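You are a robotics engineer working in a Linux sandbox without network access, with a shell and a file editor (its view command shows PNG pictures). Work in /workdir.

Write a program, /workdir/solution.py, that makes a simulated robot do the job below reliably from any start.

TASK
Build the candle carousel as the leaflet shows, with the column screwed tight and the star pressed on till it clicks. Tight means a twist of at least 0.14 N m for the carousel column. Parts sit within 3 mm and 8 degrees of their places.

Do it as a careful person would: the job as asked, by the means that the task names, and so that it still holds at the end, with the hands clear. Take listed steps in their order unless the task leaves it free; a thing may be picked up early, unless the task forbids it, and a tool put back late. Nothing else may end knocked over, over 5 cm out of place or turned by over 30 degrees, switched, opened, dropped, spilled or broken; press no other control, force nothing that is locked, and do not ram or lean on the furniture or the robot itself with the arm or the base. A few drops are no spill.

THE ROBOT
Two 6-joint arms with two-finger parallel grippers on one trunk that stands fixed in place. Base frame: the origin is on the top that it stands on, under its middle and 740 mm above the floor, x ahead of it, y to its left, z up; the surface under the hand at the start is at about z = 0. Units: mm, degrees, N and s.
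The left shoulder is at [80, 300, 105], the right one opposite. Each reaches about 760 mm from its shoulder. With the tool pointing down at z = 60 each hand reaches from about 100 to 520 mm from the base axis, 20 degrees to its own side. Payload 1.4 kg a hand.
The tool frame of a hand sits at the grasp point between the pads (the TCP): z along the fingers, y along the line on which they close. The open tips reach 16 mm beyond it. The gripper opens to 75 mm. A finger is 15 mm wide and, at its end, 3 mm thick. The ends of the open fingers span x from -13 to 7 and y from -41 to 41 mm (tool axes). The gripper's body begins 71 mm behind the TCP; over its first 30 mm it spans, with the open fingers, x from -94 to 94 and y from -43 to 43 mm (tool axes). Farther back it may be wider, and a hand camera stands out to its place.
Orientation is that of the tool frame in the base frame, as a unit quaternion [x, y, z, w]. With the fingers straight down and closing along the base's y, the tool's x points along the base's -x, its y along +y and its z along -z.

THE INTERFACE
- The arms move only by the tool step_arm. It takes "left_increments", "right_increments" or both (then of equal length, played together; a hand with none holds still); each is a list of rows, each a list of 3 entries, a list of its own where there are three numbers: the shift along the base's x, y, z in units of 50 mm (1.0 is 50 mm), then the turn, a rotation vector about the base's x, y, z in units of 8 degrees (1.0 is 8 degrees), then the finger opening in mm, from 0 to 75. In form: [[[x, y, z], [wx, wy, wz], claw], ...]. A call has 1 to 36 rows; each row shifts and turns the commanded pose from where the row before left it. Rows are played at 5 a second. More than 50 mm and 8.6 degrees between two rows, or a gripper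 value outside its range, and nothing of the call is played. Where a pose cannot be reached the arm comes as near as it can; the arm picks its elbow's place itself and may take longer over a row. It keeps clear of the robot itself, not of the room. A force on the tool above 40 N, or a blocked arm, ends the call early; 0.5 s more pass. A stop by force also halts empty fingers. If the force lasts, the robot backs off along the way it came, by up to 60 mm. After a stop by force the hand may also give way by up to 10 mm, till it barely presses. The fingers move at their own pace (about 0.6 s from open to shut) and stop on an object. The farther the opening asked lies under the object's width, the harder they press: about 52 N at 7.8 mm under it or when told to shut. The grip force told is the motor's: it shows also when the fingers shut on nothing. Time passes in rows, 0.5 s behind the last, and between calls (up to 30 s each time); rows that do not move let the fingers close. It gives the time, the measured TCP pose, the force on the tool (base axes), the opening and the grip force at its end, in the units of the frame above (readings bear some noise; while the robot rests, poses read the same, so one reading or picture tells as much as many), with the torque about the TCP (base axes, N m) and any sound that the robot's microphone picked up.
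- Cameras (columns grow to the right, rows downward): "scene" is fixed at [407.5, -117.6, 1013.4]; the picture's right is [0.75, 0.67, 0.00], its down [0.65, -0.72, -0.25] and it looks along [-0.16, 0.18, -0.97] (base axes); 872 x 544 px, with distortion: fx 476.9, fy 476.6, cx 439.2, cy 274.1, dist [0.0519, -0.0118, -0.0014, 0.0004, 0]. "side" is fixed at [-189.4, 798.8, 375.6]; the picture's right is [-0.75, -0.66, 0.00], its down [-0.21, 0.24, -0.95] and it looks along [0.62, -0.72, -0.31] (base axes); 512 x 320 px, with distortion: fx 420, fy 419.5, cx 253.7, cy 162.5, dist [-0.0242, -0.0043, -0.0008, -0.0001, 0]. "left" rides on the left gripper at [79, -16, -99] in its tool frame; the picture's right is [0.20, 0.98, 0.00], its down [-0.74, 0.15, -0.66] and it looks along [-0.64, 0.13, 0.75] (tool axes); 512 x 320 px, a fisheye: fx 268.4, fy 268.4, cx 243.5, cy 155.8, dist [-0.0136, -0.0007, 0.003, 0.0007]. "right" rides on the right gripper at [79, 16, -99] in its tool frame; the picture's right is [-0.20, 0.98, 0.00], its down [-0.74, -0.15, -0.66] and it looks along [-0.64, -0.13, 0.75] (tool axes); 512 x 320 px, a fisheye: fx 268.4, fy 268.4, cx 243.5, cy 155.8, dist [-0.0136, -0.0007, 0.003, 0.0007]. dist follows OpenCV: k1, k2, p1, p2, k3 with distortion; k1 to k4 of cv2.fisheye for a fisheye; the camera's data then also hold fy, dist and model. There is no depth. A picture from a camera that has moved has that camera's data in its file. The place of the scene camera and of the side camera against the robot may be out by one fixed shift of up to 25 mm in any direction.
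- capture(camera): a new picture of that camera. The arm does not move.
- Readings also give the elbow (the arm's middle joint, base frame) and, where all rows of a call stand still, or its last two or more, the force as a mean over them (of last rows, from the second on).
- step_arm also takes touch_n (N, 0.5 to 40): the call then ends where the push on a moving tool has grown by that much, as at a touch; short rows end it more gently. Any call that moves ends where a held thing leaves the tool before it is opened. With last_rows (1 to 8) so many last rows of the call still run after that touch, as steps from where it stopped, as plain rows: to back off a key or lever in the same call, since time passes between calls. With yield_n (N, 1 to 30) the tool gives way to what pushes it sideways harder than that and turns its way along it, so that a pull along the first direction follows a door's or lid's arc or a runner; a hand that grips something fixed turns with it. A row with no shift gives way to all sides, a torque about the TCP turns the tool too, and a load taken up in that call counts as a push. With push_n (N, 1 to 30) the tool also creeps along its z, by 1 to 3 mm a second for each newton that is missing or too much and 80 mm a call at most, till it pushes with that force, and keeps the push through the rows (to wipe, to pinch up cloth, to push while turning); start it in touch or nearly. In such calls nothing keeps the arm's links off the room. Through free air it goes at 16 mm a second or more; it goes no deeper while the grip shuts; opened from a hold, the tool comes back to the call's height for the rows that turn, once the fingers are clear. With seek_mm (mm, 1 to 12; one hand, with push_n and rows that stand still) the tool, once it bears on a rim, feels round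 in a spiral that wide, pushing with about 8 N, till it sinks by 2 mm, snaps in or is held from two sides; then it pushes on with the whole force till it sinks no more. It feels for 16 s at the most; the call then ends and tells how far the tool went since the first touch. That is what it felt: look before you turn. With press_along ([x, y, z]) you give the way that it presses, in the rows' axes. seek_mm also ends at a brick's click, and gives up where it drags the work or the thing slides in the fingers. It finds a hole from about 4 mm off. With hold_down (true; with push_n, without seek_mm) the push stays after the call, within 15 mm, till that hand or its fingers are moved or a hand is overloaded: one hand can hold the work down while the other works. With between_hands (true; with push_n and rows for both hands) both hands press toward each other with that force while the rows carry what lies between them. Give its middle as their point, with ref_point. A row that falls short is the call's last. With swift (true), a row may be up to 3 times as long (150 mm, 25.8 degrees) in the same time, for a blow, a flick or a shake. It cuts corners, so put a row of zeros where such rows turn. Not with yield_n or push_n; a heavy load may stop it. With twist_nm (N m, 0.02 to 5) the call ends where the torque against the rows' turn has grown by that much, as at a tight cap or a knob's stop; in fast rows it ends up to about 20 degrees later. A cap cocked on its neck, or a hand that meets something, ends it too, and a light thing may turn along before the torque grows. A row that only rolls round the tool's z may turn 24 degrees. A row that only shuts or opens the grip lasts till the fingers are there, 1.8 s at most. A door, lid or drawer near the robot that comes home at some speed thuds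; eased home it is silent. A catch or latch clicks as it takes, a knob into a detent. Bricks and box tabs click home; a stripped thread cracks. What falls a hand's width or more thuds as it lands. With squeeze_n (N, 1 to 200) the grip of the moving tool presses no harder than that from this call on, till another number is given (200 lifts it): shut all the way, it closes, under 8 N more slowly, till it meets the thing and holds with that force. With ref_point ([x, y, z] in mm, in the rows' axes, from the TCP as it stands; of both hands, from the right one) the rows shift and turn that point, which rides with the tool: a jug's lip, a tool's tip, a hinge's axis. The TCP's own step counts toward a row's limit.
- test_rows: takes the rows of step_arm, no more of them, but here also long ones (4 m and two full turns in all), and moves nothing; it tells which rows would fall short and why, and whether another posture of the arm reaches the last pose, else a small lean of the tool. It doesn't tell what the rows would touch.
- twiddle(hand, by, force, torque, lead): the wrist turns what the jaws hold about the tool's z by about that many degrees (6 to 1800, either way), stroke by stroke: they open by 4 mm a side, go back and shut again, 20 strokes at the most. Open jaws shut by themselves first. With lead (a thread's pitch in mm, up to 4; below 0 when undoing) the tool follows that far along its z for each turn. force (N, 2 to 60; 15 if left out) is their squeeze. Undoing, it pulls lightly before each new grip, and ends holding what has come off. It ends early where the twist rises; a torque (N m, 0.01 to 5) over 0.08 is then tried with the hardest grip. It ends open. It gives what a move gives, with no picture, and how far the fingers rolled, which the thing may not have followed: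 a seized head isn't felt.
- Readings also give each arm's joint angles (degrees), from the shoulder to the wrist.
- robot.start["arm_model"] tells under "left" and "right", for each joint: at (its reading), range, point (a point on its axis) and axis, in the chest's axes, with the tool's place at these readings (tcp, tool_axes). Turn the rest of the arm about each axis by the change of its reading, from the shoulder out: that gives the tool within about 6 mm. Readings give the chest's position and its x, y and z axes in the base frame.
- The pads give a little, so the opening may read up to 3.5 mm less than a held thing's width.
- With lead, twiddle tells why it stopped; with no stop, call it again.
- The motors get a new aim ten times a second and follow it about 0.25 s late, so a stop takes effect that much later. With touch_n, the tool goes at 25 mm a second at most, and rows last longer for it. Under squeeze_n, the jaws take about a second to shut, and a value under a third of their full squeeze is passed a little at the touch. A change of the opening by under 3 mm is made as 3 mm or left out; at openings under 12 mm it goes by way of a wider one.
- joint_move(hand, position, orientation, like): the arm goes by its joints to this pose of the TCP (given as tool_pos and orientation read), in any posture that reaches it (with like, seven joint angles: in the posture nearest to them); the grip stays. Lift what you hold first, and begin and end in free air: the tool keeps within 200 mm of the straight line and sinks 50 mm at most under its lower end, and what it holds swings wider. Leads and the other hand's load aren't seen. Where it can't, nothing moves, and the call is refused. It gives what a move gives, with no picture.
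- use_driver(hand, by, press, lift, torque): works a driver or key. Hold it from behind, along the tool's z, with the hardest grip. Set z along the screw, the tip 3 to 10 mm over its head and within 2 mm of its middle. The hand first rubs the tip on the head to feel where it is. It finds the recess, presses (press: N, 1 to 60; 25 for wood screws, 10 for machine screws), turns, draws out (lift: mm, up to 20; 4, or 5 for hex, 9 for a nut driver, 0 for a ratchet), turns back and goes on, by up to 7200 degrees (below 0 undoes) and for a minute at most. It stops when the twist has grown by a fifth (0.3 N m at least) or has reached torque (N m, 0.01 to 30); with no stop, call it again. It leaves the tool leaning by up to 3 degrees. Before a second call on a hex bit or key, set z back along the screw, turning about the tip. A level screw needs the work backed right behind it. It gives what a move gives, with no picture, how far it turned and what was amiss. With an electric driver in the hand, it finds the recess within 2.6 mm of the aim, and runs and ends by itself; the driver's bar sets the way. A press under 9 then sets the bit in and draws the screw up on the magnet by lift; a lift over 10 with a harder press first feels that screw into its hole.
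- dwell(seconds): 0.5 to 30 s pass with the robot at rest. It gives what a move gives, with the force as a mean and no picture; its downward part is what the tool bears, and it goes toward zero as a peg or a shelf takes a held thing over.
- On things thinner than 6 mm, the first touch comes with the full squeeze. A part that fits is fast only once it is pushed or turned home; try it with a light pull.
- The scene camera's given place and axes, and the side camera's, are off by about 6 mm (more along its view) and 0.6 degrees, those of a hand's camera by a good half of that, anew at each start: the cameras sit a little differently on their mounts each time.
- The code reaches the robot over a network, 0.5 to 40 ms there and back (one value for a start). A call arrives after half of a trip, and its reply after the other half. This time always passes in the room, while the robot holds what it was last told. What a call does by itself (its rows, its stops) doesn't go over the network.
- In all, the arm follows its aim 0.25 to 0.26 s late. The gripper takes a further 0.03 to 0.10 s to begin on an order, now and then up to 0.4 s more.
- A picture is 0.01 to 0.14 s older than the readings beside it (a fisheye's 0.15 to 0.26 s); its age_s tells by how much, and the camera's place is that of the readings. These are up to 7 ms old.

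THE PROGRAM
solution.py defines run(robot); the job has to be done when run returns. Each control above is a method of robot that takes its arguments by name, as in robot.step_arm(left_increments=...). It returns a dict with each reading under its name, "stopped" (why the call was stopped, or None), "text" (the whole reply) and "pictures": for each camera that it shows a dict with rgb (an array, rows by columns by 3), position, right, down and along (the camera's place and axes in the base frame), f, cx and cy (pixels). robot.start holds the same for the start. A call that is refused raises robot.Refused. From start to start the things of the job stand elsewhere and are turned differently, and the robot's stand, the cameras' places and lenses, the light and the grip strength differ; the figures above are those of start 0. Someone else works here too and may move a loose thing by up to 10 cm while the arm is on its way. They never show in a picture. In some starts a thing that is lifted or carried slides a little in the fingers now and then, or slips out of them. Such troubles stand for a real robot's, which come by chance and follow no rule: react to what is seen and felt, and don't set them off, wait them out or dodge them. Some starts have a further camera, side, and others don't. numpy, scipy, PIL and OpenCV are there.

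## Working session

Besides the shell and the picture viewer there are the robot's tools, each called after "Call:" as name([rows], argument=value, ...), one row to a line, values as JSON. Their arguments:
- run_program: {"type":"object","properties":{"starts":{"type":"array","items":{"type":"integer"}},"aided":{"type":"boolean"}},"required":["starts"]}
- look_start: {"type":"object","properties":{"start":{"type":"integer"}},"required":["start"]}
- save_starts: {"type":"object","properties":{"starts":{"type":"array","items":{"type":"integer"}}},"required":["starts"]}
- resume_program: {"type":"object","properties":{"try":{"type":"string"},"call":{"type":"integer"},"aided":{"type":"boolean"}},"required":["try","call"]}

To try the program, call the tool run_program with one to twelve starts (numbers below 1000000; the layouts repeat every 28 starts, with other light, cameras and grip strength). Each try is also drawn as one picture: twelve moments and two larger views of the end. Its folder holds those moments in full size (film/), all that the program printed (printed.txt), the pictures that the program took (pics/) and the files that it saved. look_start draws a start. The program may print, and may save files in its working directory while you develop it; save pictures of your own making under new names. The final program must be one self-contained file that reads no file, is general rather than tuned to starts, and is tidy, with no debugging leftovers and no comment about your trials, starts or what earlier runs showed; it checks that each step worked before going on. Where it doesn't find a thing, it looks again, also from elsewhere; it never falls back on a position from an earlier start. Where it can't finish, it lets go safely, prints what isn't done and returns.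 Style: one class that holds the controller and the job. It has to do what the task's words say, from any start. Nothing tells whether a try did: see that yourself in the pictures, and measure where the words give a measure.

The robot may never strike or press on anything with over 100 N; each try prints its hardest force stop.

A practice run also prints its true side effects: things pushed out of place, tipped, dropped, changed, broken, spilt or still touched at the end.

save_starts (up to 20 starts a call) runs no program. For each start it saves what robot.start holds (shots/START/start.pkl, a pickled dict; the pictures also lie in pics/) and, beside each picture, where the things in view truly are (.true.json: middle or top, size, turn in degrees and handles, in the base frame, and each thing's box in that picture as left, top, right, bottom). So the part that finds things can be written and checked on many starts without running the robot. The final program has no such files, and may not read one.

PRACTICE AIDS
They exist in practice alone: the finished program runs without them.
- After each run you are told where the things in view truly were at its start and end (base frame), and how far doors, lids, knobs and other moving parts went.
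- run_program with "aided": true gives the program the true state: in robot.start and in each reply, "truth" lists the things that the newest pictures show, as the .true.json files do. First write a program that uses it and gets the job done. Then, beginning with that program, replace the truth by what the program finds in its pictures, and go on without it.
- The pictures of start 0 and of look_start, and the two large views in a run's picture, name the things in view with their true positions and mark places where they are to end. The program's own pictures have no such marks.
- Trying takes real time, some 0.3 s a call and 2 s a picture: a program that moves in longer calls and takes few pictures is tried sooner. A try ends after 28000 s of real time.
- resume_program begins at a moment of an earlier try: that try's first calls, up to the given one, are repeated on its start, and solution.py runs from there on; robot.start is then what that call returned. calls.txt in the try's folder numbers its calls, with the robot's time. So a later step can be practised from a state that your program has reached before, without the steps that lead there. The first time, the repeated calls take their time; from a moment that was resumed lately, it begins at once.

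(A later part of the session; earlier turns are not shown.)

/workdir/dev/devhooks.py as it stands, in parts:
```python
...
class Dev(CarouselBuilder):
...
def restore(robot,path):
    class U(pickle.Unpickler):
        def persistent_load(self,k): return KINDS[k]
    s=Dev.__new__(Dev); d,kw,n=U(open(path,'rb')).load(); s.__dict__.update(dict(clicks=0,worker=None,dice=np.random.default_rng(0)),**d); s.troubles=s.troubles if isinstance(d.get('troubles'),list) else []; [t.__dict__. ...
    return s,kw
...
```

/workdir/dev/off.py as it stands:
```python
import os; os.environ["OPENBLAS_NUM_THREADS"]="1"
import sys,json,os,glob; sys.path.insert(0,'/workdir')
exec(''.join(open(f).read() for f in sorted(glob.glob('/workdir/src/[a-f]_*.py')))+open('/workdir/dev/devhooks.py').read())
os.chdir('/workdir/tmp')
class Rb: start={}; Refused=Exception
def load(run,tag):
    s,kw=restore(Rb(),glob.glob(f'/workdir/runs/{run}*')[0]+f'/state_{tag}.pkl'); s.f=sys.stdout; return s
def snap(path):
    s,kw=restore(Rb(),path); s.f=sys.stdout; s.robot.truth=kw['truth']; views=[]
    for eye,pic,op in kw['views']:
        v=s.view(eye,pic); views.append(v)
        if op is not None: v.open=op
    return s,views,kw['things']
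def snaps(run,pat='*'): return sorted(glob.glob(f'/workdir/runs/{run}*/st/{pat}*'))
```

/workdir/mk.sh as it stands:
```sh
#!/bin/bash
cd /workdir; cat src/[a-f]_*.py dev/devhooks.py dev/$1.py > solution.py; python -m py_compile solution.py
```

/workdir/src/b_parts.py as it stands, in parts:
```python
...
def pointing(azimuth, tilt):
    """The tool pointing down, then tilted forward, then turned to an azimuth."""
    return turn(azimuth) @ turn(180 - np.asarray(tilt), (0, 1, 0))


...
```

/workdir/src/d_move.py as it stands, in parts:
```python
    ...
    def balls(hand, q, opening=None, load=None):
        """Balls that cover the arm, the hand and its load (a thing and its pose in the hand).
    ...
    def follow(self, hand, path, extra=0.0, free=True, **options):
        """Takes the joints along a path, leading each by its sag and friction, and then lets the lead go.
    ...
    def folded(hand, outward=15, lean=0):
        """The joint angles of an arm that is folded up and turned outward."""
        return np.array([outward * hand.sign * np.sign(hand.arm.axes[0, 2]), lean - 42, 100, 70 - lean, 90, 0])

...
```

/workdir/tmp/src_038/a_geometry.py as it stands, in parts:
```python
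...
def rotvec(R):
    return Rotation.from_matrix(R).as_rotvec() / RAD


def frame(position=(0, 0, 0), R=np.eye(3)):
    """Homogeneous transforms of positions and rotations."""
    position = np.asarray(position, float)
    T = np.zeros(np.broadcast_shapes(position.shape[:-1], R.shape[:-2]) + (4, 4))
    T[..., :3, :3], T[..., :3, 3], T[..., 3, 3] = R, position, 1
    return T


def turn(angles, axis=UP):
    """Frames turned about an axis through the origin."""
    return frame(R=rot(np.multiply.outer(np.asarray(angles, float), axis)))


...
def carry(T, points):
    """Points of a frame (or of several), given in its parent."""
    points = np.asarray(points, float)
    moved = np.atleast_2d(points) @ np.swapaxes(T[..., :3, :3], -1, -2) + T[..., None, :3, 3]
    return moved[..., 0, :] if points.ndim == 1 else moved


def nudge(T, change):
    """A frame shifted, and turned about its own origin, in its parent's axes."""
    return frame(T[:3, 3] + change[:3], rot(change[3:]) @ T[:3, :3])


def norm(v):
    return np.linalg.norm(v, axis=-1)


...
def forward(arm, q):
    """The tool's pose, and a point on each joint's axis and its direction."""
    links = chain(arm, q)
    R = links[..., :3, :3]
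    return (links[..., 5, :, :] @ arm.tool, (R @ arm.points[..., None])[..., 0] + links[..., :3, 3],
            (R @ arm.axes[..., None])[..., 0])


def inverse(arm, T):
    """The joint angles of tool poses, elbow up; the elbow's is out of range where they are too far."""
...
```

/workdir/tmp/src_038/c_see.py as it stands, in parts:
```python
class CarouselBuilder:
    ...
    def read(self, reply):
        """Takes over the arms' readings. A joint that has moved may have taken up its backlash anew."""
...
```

```bash
cd /workdir && awk '/CHECKPOINT star_0/{f=1} f' runs/040_start137/log.txt | grep -v '^ *[0-9]* *[0-9]* *look\|> mount\|> find' | sed 's/\.0\([] ,]\)/\1/g; s/  */ /g' | cut -c1-170 | head -70; tail -32 runs/040_start137/moves.txt | cut -c1-120
```

```text
 745 184 CHECKPOINT star_0 call 745
 753 187 hunt star left True [0.55 0.36 0.29 0.39 0.48] [317. 535. 15.] yaw -80 tilt 100 TRUE ([305, 532, 15], -83, 100)
 753 189 plan star left tilt -78 stop (array([ 317., -127., 19.]), array([-0.3, 0.9, -0.2]))
 753 189 > pick left hand star
 757 190 recover star True [0.65 0.65 0.67 0.67] 165 moved [0.1 0.7 1.3] [-0.3 -1.2 2.4]
 762 190 trim [ 2.3 1.7 -0. 0.2 -0.1 -0.1] -> [-0.2 0.1 -0.2 0.1 0.3 -0.1] 2
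 764 190 grip star gap 17.1 pad in part [0. 0.8 0.6]
 764 190 > lift left hand
 766 190 > put_down left hand
 772 191 > release left hand
 775 192 plan star right tilt 82 stop None
 775 192 > pick right hand star
 783 192 recover star True [0.64 0.65 0.67 0.56] 149 moved [ 2. -0.1 -1.4] [-1.5 -0.3 -0.6]
 787 192 trim [ 0.6 -0.4 -2.4 -0. -0. 0.1] -> [-0.5 -0.3 -0.8 0.1 0. 0.1] 1
 789 193 grip star gap 17.1 pad in part [-0. 0.5 1.2]
 789 193 > lift right hand
 791 193 > come_over right hand
 801 194 > enter right hand
 803 194 recover star True [0.56 0.56 0.56 0.55] 124 moved [-0. -0.1 0.7] [ 0.2 -0.2 0. ]
 803 195 offset [-0.5 0.4 22.6] rot [-0.3 -0.7 0.3] F [-0.1 0. 1.2] [('star', [294, 153, 241], 126, 1)]
 804 195 trim [-1.2 -2.9 -4.1 0. -0.2 -0.1] -> [-0.5 -0.2 0.2 -0. -0.4 -0. ] 1
 806 195 offset [-0.3 0.5 11.4] rot [-0.2 -0.8 0.2] F [-0.2 -0.8 0.1] [('star', [294, 152, 230], 126, 1)]
 806 195 trim [-0.2 -0.9 0.5 -0. -0.4 -0.1] -> 0
 812 196 offset [ 1. -2. -0.4] rot [0.2 0.1 0.4] F [-0.5 0.4 6.6] [('star', [307, 161, 216], 132, 41)]
 812 197 recover star True [0.3 0.28 0.32 0.13] 114 moved [ 0.1 -2.9 3.1] [29.7 1.7 0.2]
 812 197 > lower right hand
 815 198 offset [-1.3 -1.8 13.2] rot [ 4.8 0.6 -0.1] F [-0.5 0. 0. ] [('star', [297, 153, 229], 135, 17)]
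 815 198 recover star True [0.36 0.4 0.46 0.38] 107 moved [ 0. 2.8 -1. ] [ 9.9 -1.2 1.5]
 815 198 > enter right hand
 817 199 recover star True [0.34 0.39 0.46 0.47] 102 moved [-0. 0.1 -0.2] [ 0.4 -0.5 1.2]
 817 200 offset [-1.4 1.3 12.2] rot [15.1 -1.3 3. ] F [-0.5 0. 0. ] [('star', [297, 153, 229], 135, 17)]
 819 200 !! RuntimeError('the right hand was held up: None') 
 819 200 > back_off
 819 200 > come_over right hand
 819 200 !! RuntimeError('the star sits badly in the right hand') 
 819 200 > back_off
 822 200 > put_down right hand
 823 201 reply ['stops so far: 1', 'stopped in row 33 (right hand): the arm was blocked (hand on something outside)']
 823 201 !! RuntimeError('the right hand was held up: stopped in row 33 (right hand): the arm was blocked (hand on something outside); the commanded pose is now the measu
 823 201 > back_off
 823 201 > come_over right hand
 823 201 !! RuntimeError('the star sits badly in the right hand') 
 823 201 > back_off
 823 201 > put_down right hand
 824 201 reply ['stops so far: 1']
 825 201 reply ['stops so far: 1']
 827 201 reply ['stops so far: 1']
 828 201 reply ['stops so far: 1']
 828 201 > release right hand
 829 201 reply ['stops so far: 1']
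 830 201 reply ['stops so far: 1']
 831 202 recover star True [0.61 0.62 0.62 0.35] 128 moved [0.3 1. 5.3] [-5.1 -1.4 -4. ]
 832 202 reply ['stops so far: 1']
 833 202 reply ['stops so far: 1']
 833 202 !! RuntimeError('the right hand was held up: None') 
 833 202 > back_off
 834 202 reply ['stops so far: 1']
 834 202 !! RuntimeError('the right hand was held up: None') 
 834 202 > back_off
 835 202 reply ['stops so far: 1']
 835 202 !! RuntimeError('the right hand was held up: None') 
 835 202 > back_off
 836 202 reply ['stops so far: 1']
 836 202 !! RuntimeError('the right hand was held up: None') 
 836 202 > back_off
 837 202 reply ['stops so far: 1']
 837 202 !! RuntimeError('the right hand was held up: None') 
 837 202 > back_off
 837 202 > back_off
 838 202 reply ['stops so far: 1']
761 l 2 want [ 0.    0.    0.   -0.82  0.    0.32] miss [-0.05  0.03 -0.01  0.31  0.   -0.11] b [ 0.01  0.1  -0.22  0.07
762 l 2 want [ 0.    0.    0.   -0.32 -0.32 -0.32] miss [-0.05  0.02  0.01 -0.01 -0.1   0.12] b [-0.01  0.12 -0.22  0.16
765 l 8 want [ 0.05 -1.84 -4.73  6.56  0.01  0.05] miss [ 0.02  0.31  0.27 -0.12 -0.02  0.06] b [-0.03  0.12 -0.21  0.15
769 l 33 want [102.7   24.68 -35.88   2.77  11.56  22.94] miss [ 0.09 -0.01  0.55 -0.16 -0.04  0.16] b [-0.02  0.26 -0.0
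771 l 4 want [ 0.09  0.5   3.73 -4.83 -0.1   0.  ] miss [ 0.   -0.27  0.12  0.06 -0.41  0.02] b [0.05 0.26 0.23 0.01 0.0
772 l 6 want [ 0.01  0.63  1.54 -2.11  0.45 -0.01] miss [-0.13 -0.41 -0.28  0.18 -0.29 -0.01] b [0.05 0.14 0.28 0.04 0.0
774 l 8 want [-0.48 -5.24 -0.1   5.42 -0.19 -0.45] miss [-0.04  0.43 -0.23 -0.05  0.   -0.35] b [0.05 0.14 0.28 0.04 0.0
777 l 25 want [-72.96 -76.76  27.33  18.41   5.67  13.1 ] miss [ 0.11 -0.82  0.11 -0.27  0.78  0.4 ] b [ 0.03  0.25  0.2
782 r 19 want [ 67.22  61.26  -0.71   1.97  17.51 -58.3 ] miss [-0.14 -0.17 -0.6   0.85 -0.12 -0.07] b [ 0.08  0.24  0.1
784 r 5 want [-1.8  -0.82  7.8  -9.19 -0.48 -1.89] miss [-0.22 -0.07 -0.06 -0.24 -0.01 -0.04] b [-0.02  0.11 -0.17  0.5 
786 r 5 want [-0.17  0.56  2.53 -3.34  0.44 -0.5 ] miss [-0.07 -0.01  0.03 -0.14 -0.11  0.16] b [-0.14  0.08 -0.19  0.39
787 r 2 want [ 0.    0.62  0.   -0.32  0.32  0.  ] miss [-0.07 -0.19 -0.04  0.03 -0.06 -0.11] b [-0.14  0.08 -0.18  0.34
790 r 8 want [-0.01 -2.36 -4.18  6.52 -0.01 -0.01] miss [-0.03  0.35  0.3  -0.38  0.    0.03] b [-0.17  0.03 -0.2   0.35
793 r 20 want [ 26.52 -11.56  -1.35 -69.88  28.08  66.01] miss [ 0.13 -0.01  0.23 -0.07 -0.11  0.1 ] b [-0.18  0.14 -0.1
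796 l 7 want [ 20.64 -16.48  16.07   9.89 -25.84 -24.58] miss [-2.67  0.11 -0.37  0.38 -2.11 -2.06] b [ 0.12 -0.34  0.31
801 r 4 want [ -2.64   5.19   5.86 -12.82  -2.36  -1.51] miss [-0.08 -0.38 -0.05  0.03 -0.06  0.02] b [-0.08  0.15 -0.01
804 r 2 want [ 0.    0.5   1.4  -1.45  0.    0.32] miss [ 0.01  0.13  0.27 -0.7   0.12 -0.01] b [-0.12 -0.04 -0.03  0.36
807 r 7 want [ 0.01  1.48  0.88 -1.35  0.01  0.  ] miss [ 0.14 -0.46 -0.35 -0.69 -0.03 -0.12] b [-0.12  0.01  0.05  0.12
813 r 6 want [  1.53  13.46  12.35 -60.77  -0.19 -22.9 ] miss [-0.03 -0.24  0.01  0.78  0.    0.41] b [-0.12  0.03  0.07
819 r 2 want [  0.    11.25  -7.23 -16.82  -2.21  -9.19] miss [-0.4  -3.99 -1.   13.85  2.09 -0.5 ] b [-0.12  0.06  0.07
821 l 7 want [-17.63  16.59 -15.48 -10.12  28.22  26.71] miss [ 0.82  0.61 -0.15  0.13 -0.02  0.51] b [-0.79 -0.24  0.09
823 r 30 want [ -3.75 -22.82  -6.65 125.27 -36.6   32.09] miss [ -0.14  -8.5   -7.24 -24.22   2.9   -1.93] b [-0.12 -0.0
825 r 10 want [ 0.06  8.5   7.24 24.22 -2.95  1.93] miss [ 0.16  3.65  0.12  1.46  0.55 -0.69] b [-0.12 -0.01  0.06  0.0
827 r 3 want [ 0.02 -2.17  3.64 -6.85 -0.47  0.65] miss [ 0.2   1.65 -1.07  4.05  0.35 -0.28] b [-0.12  0.65  0.12  0.69
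828 r 7 want [-0.22 -0.79  2.51 -6.3  -0.35  0.28] miss [ 0.04  0.13 -1.37  4.89  0.18 -0.24] b [-0.04  1.17 -0.26  1.17
830 r 6 want [ 0.54 -3.71 -1.64  5.43  0.17  0.52] miss [ 0.    2.01  1.14  0.24 -0.25  0.08] b [-0.04  1.16 -0.26  1.17
833 r 21 want [-86.44 -53.22 -13.09  25.65  -6.63  -3.51] miss [-7.3   0.21  1.38  0.78 -6.   -5.41] b [-0.04  1.22  0.1
834 r 3 want [ 7.3  -0.21 -1.38 -0.78  6.    5.41] miss [-7.53  0.19  1.25  0.86 -6.67 -5.71] b [-0.04  1.22  0.15  1.25
835 r 3 want [ 7.53 -0.19 -1.25 -0.86  6.67  5.71] miss [-6.92  0.1   1.18  0.98 -5.79 -5.3 ] b [-0.04  1.22  0.15  1.25
836 r 3 want [ 6.92 -0.1  -1.18 -0.98  5.79  5.3 ] miss [-7.5   0.21  1.24  1.09 -6.29 -5.91] b [-0.04  1.22  0.15  1.25
837 r 3 want [ 7.5  -0.21 -1.24 -1.09  6.29  5.91] miss [-7.64  0.05  1.41  1.01 -6.57 -5.88] b [-0.04  1.22  0.15  1.25
838 r 3 want [ 7.64 -0.05 -1.41 -1.01  6.57  5.88] miss [-7.89  0.01  1.14  1.01 -6.61 -5.7 ] b [-0.04  1.22  0.15  1.25
```

```bash
cd /workdir && cat > dev/t_probe.py <<'E'
def run(robot):
    s=Dev(robot)
    for h in s.hands:
        s.follow(h, h.q + np.outer(np.linspace(0.25, 1, 4), (0, -18, 0, 0, 0, 0)))
        s.follow(h, list(np.linspace(h.q,s.folded(h),12)[1:]))
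    h=s.left; shown=0
    s.follow(h, list(np.linspace(h.q,(55,5,90,50,70,-30),14)[1:]))
    for fold in ((15,0),(110,32)):
        s.follow(s.right, list(np.linspace(s.right.q,s.folded(s.right,*fold),20)[1:]))
        for op in (40,):
          for z,y,tilt,az,roll in [(30,-235,66,-120,0),(30,-235,66,-120,25),(30,-235,66,-120,-25),(30,-235,66,-95,0),(30,-235,66,-95,25),(30,-235,66,-95,-25),(30,-280,80,-95,0),(100,-280,80,-95,0),(170,-280,80,-95,0),(30,-200,58,-95,0),(30,0,30,-85,0),(150,0,50,-85,0)]:
            T=pointing(az,tilt)@turn(roll); T[:3,3]=(200,y,z)
            q1=inverse(h.arm,T)
            Ts=list(forward(h.arm,np.linspace(h.q,q1,6)[1:])[0])+[frame((-5.0*k,0,0))@T for k in range(1,29)]
            rows=[]; A=h.aim
            for B in Ts:
                rows.append([((B[:3,3]-A[:3,3])/50).tolist(),(rotvec(B[:3,:3]@A[:3,:3].T)/8).tolist(),op]); A=B
            t=robot.test_rows(left_increments=rows)['text']
            if shown<2: print(t[:500]); shown+=1
            m=re.search(r'row (\d+): ([^;)]*)',t)
            if not m: print(fold,z,y,tilt,az,roll,'free',t[:100]); continue
            q=inverse(h.arm,Ts[int(m[1])-1]); c,r=s.balls(h,q,op); d=norm(c[:,:2]-(60,-300))-r; i=d.argmin(); e=norm(c[:,:2])-r; j=e.argmin()
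            Ti=Ts[int(m[1])-1]; W=carry(Ti,np.array([(0,0,0),(-44,0,-60),(0,0,-60),(0,0,-100)]))
            print(fold,(z,y,tilt,az,roll),m[1],m[2][-12:],'base',d.min().round(),c[i].round(),'mast',e.min().round(),c[j].round(),'pts',norm(W[:,:2]-(60,-300)).round())
E
./mk.sh t_probe
```

```text
(no output)
```

Call:
run_program(starts=[143], aided=true)

```text
start 143: the program ran to its end; ended at 31 s after 37 calls; force stops 0; side effects: none; picture: runs/041_start143/film.png
truly, at the start (base frame, mm): carousel dish middle [282.0, -65.0, 21.0], turned -118.0 degrees; short red candle middle [220.0, 216.0, 51.0], turned -90.0 degrees; short red candle middle [220.0, 172.0, 51.0], turned -90.0 degrees; short red candle middle [220.0, 128.0, 51.0], turned -90.0 degrees; short red candle middle [220.0, 84.0, 51.0], turned -90.0 degrees; bell yoke middle [128.0, -243.0, 18.0], turned 94.0 degrees; chime bell middle [145.0, -479.0, 20.0], turned 69.0 degrees; chime bell middle [180.0, -336.0, 20.0], turned -88.0 degrees; carousel collar middle [406.0, 199.0, 19.0], turned -80.0 degrees; vane wheel middle [398.0, -380.0, 20.0], turned -42.0 degrees; carousel column middle [380.0, -245.0, 97.0], turned -90.0 degrees; top star middle [387.0, 252.0, 15.0], turned -39.0 degrees; carousel leaflet middle [545.0, 117.0, 133.0], turned -90.0 degrees; candle rack middle [220.0, 150.0, 18.0], turned -90.0 degrees; blue prep board middle [290.0, -100.0, 4.0], turned -90.0 degrees
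truly, at the end (base frame, mm): carousel dish middle [282.0, -65.0, 21.0], turned -118.0 degrees; short red candle middle [220.0, 216.0, 51.0], turned -90.0 degrees; short red candle middle [220.0, 172.0, 51.0], turned -90.0 degrees; short red candle middle [220.0, 128.0, 51.0], turned -90.0 degrees; short red candle middle [220.0, 84.0, 51.0], turned -90.0 degrees; bell yoke middle [128.0, -243.0, 18.0], turned 94.0 degrees; chime bell middle [145.0, -479.0, 20.0], turned 69.0 degrees; chime bell middle [180.0, -336.0, 20.0], turned -88.0 degrees; carousel collar middle [406.0, 199.0, 19.0], turned -80.0 degrees; vane wheel middle [398.0, -380.0, 20.0], turned -42.0 degrees; carousel column middle [380.0, -245.0, 97.0], turned -90.0 degrees; top star middle [387.0, 252.0, 15.0], turned -39.0 degrees; blue prep board middle [290.0, -100.0, 4.0], turned -90.0 degrees; candle rack middle [220.0, 150.0, 18.0], turned -90.0 degrees; carousel leaflet middle [545.0, 117.0, 133.0], turned -90.0 degrees
ts [107. 135. 150. 182.]
(15, 0) (30, -235, 66, -95, 25) 13 robot's body base 93.0 [ 138. -242.   20.] mast 84.0 [121.  41. 233.] pts [119. 135. 159. 190.]
(15, 0) (30, -235, 66, -95, -25) 16 robot's body base 78.0 [ 123. -247.   31.] mast 97.0 [136.  37. 231.] pts [107. 148. 150. 182.]
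(15, 0) (30, -280, 80, -95, 0) 14 robot's body base 69.0 [ 132. -283.   39.] mast 90.0 [125.  45. 228.] pts [ 97. 122. 127. 157.]
(15, 0) (100, -280, 80, -95, 0) 12 he other arm base 78.0 [ 142. -283.  109.] mast 96.0 [137.  26. 243.] pts [107. 131. 135. 164.]
(15, 0) (170, -280, 80, -95, 0) 20 he other arm base 40.0 [ 102. -291.  172.] mast 72.0 [108.  40. 292.] pts [ 68. 100. 106. 139.]
(15, 0) (30, -200, 58, -95, 0) 17 robot's body base 102.0 [ 117. -211.   27.] mast 85.0 [127.  17. 226.] pts [128. 152. 173. 204.]
(15, 0) (30, 0, 30, -85, 0) 25 robot's body base 242.0 [ 72. -45. 130.] mast 49.0 [ 73.   4. 128.] pts [303. 295. 332. 352.]
(15, 0) 150 0 50 -85 0 free every row is in reach
(110, 32) (30, -235, 66, -120, 0) 17 robot's body base 81.0 [ 115. -236.   29.] mast 113.0 [145.  57. 264.] pts [103. 138. 156. 191.]
(110, 32) (30, -235, 66, -120, 25) 18 robot's body base 82.0 [ 112. -232.   20.] mast 104.0 [145.  28. 235.] pts [ 99. 133. 152. 188.]
(110, 32) (30, -235, 66, -120, -25) 16 robot's body base 82.0 [ 121. -240.   37.] mast 124.0 [160.  48. 258.] pts [107. 150. 159. 195.]
(110, 32) (30, -235, 66, -95, 0) 16 robot's body base 79.0 [ 122. -246.   29.] mast 86.0 [123.  38. 235.] pts [107. 135. 150. 182.]
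(110, 32) (30, -235, 66, -95, 25) 13 robot's body base 93.0 [ 138. -242.   20.] mast 84.0 [121.  41. 233.] pts [119. 135. 159. 190.]
(110, 32) (30, -235, 66, -95, -25) 16 robot's body base 78.0 [ 123. -247.   31.] mast 97.0 [136.  37. 231.] pts [107. 148. 150. 182.]
(110, 32) (30, -280, 80, -95, 0) 14 robot's body base 69.0 [ 132. -283.   39.] mast 90.0 [125.  45. 228.] pts [ 97. 122. 127. 157.]
(110, 32) (100, -280, 80, -95, 0) 19 he other arm base 44.0 [ 107. -291.  102.] mast 74.0 [114.  28. 244.] pts [ 73. 103. 109. 142.]
(110, 32) (170, -280, 80, -95, 0) 19 he other arm base 44.0 [ 107. -291.  172.] mast 75.0 [111.  39. 292.] pts [ 73. 103. 109. 142.]
(110, 32) (30, -200, 58, -95, 0) 17 robot's body base 102.0 [ 117. -211.   27.] mast 85.0 [127.  17. 226.] pts [128. 152. 173. 204.]
(110, 32) (30, 0, 30, -85, 0) 25 robot's body base 242.0 [ 72. -45. 130.] mast 49.0 [ 73.   4. 128.] pts [303. 295. 332. 352.]
(110, 32) 150 0 50 -85 0 free every row is in reach
```

```bash
cd /workdir && cat > dev/t_probe.py <<'E'
def run(robot):
    s=Dev(robot)
    for h in s.hands:
        s.follow(h, h.q + np.outer(np.linspace(0.25, 1, 4), (0, -18, 0, 0, 0, 0)))
        s.follow(h, list(np.linspace(h.q,s.folded(h),12)[1:]))
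    h=s.left
    s.follow(h, list(np.linspace(h.q,(55,5,90,50,70,-30),14)[1:]))
    s.follow(s.right, list(np.linspace(s.right.q,s.folded(s.right,110,32),20)[1:]))
    def edge(T,op):
        Ts=list(forward(h.arm,np.linspace(h.q,inverse(h.arm,frame((30,0,0))@T),5)[1:])[0])+[frame((28-2.0*k,0,0))@T for k in range(32)]
        rows=[]; A=h.aim
        for B in Ts:
            rows.append([((B[:3,3]-A[:3,3])/50).tolist(),(rotvec(B[:3,:3]@A[:3,:3].T)/8).tolist(),op]); A=B
        t=robot.test_rows(left_increments=rows)['text']
        m=re.search(r'row (\d+): ([^;)]*)',t)
        return 'free' if not m else f"{28-2*(int(m[1])-5)}{m[2][-4:]}"
    for q in ((74.3,40.9,77.6,32.6,51.1,-66.7),(77.2,30.9,93.3,16.2,64.4,-51.1)):
        T=forward(h.arm,np.array(q))[0]; print(T[:3].round(2).tolist(),edge(T,40),edge(T,75),edge(T,10))
        for i,n in enumerate('x y z rx ry rz'.split()):
            if i: print(n,[edge(nudge(T,np.eye(6)[i]*d*(10 if i<3 else 6)),40) for d in (-2,-1,1,2)])
E
./mk.sh t_probe
```

```text
(no output)
```

Call:
run_program(starts=[143], aided=true)

```text
start 143: the program ran to its end; ended at 27 s after 58 calls; force stops 0; side effects: none; picture: runs/042_start143/film.png
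truly, at the start (base frame, mm): carousel dish middle [282.0, -65.0, 21.0], turned -118.0 degrees; short red candle middle [220.0, 216.0, 51.0], turned -90.0 degrees; short red candle middle [220.0, 172.0, 51.0], turned -90.0 degrees; short red candle middle [220.0, 128.0, 51.0], turned -90.0 degrees; short red candle middle [220.0, 84.0, 51.0], turned -90.0 degrees; bell yoke middle [128.0, -243.0, 18.0], turned 94.0 degrees; chime bell middle [145.0, -479.0, 20.0], turned 69.0 degrees; chime bell middle [180.0, -336.0, 20.0], turned -88.0 degrees; carousel collar middle [406.0, 199.0, 19.0], turned -80.0 degrees; vane wheel middle [398.0, -380.0, 20.0], turned -42.0 degrees; carousel column middle [380.0, -245.0, 97.0], turned -90.0 degrees; top star middle [387.0, 252.0, 15.0], turned -39.0 degrees; carousel leaflet middle [545.0, 117.0, 133.0], turned -90.0 degrees; candle rack middle [220.0, 150.0, 18.0], turned -90.0 degrees; blue prep board middle [290.0, -100.0, 4.0], turned -90.0 degrees
truly, at the end (base frame, mm): carousel dish middle [282.0, -65.0, 21.0], turned -118.0 degrees; short red candle middle [220.0, 216.0, 51.0], turned -90.0 degrees; short red candle middle [220.0, 172.0, 51.0], turned -90.0 degrees; short red candle middle [220.0, 128.0, 51.0], turned -90.0 degrees; short red candle middle [220.0, 84.0, 51.0], turned -90.0 degrees; bell yoke middle [128.0, -243.0, 18.0], turned 94.0 degrees; chime bell middle [145.0, -479.0, 20.0], turned 69.0 degrees; chime bell middle [180.0, -336.0, 20.0], turned -88.0 degrees; carousel collar middle [406.0, 199.0, 19.0], turned -80.0 degrees; vane wheel middle [398.0, -380.0, 20.0], turned -42.0 degrees; carousel column middle [380.0, -245.0, 97.0], turned -90.0 degrees; top star middle [387.0, 252.0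, 15.0], turned -39.0 degrees; blue prep board middle [290.0, -100.0, 4.0], turned -90.0 degrees; candle rack middle [220.0, 150.0, 18.0], turned -90.0 degrees; carousel leaflet middle [545.0, 117.0, 133.0], turned -90.0 degrees
[[0.67, 0.55, -0.5, 133.65], [0.26, -0.81, -0.53, -232.19], [-0.7, 0.23, -0.68, 31.76]] -4body -4body -4body
y ['6body', '0body', '-12body', '-30body']
z ['-6body', '-6body', '-4body', '-2body']
rx ['-6body', '-4body', '-4body', '-2body']
ry ['-2body', '-4body', '-4body', '-4body']
rz ['-16body', '-10body', '0body', '6body']
[[0.62, 0.72, -0.29, 135.82], [0.42, -0.63, -0.66, -219.13], [-0.66, 0.29, -0.69, 41.97]] -2body -2body -2body
y ['12body', '6body', '-12body', '-34body']
z ['-2body', '-2body', '-2body', '-2body']
rx ['-2body', '-2body', '0body', '0body']
ry ['2body', '0body', '-2body', '0body']
rz ['-14body', '-8body', '6body', '10body']
```

```bash
cd /workdir && cat > tmp/u7.py <<'E'
exec(open('/workdir/dev/off.py').read())
s,kw=restore(Rb(),snaps('040_start143','0557*')[-1]); h=s.left; h.errors*=0; h.local=np.eye(4); h.parent.local=np.eye(4)
D=[]
for q,e0,E in (((74.3,40.9,77.6,32.6,51.1,-66.7),-4,[[6,0,-12,-30],[-6,-6,-4,-2],[-6,-4,-4,-2],[-2,-4,-4,-4],[-16,-10,0,6]]),((77.2,30.9,93.3,16.2,64.4,-51.1),-2,[[12,6,-12,-34],[-2,-2,-2,-2],[-2,-2,0,0],[2,0,-2,0],[-14,-8,6,10]])):
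    T=forward(h.arm,np.array(q))[0]; D.append(frame((e0+1,0,0))@T)
    for i,es in enumerate(E,1):
        for d,e in zip((-2,-1,1,2),es): D.append(frame((e+1,0,0))@nudge(T,np.eye(6)[i]*d*(10 if i<3 else 6)))
n0=len(D)
for (z,y,tilt,az,roll),row in [((30,-235,66,-120,0),17),((30,-235,66,-120,25),18),((30,-235,66,-120,-25),16),((30,-235,66,-95,0),16),((30,-235,66,-95,25),13),((30,-235,66,-95,-25),16),((30,-280,80,-95,0),14),((30,-200,58,-95,0),17)]:
    T=pointing(az,tilt)@turn(roll); T[:3,3]=(200-5*(row-5)+2.5,y,z); D.append(T)
D=np.array(D); q=inverse(h.arm,D)
for op in (75,40):
  c,r=s.balls(h,q,op); c,r=c[:,:-13],r[:-13]
  res=[]
  for hx in range(20,60,4):
    for hy in range(60,130,5):
        for top in (20,40,67,90):
            b=abs(c-(60,-300,0))-(hx,hy,top); d=(norm(np.maximum(b,0))+np.minimum(b.max(-1),0)-r).min(1)
            res.append((d.std(),hx,hy,top,d.mean(),d))
  res.sort(key=lambda x:x[0])
  for x in res[:4]: print(op,np.round(x[:5],1))
  print(res[0][5].round())
  b=abs(c-(60,-300,0))-(36,100,67); print((norm(np.maximum(b,0))+np.minimum(b.max(-1),0)-r).min(1).round())
E
python tmp/u7.py
```

```text
75 [ 2.4 20.  85.  67.  16.9]
75 [ 2.5 20.  90.  67.  14.1]
75 [ 2.6 20.  85.  40.  18.5]
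75 [ 2.7 20.  80.  67.  19.9]
[17. 17. 15. 17. 23. 16. 16. 17. 19. 15. 17. 16. 15. 14. 16. 16. 15. 15. 16. 16. 15. 17. 16. 15. 19. 27. 16. 17. 17. 17. 17. 17. 16. 14. 17. 18. 17. 18. 17. 18. 16. 14. 18. 16. 23. 13. 15. 19. 18.
 19.]
[-4.  2. -4. -2.  8. -6. -6. -4. -2. -5. -4. -5. -6. -4. -5. -3. -2. -6. -4. -6. -5. -3. -1. -7.  2. 12. -3. -3. -3. -3. -3. -3. -4. -5. -3. -3. -3. -2. -1. -4. -4. -8.  2. -2.  7. -5. -4.  1.  2.
 -2.]
40 [ 4.1 56.  90.  67.  -8.1]
40 [ 4.1 20.  60.  67.  33.2]
40 [ 4.2 24.  65.  67.  27.2]
40 [ 4.2 20.  65.  67.  30.4]
[-11.  -8. -14.  -6. -15. -13. -13. -11.  -9. -13. -11. -13. -13. -11. -11. -11. -12. -12. -14. -12. -12.  -7.  -6.  -7.   1. -10.  -7.  -7.  -7.  -7.  -7.  -7.  -6.  -7.  -5.  -7.  -8.  -7.  -5.
  -7.  -7.  -5.  -2.  -9.   3.  -7.  -6.  -1.  -0.  -0.]
[ 2. 12.  6. -5. -6. -6. -4.  3.  7. -0.  2.  2.  4. -4. -1.  5.  8. -5. -2.  3.  7. -1. 12.  6. -4.  1. -6. -2.  5.  7. -1. -2.  1.  2. -3. -3.  3.  9. -4. -4.  5.  7. 18.  5. 23. 13. 12. 17. 18.
 12.]
```

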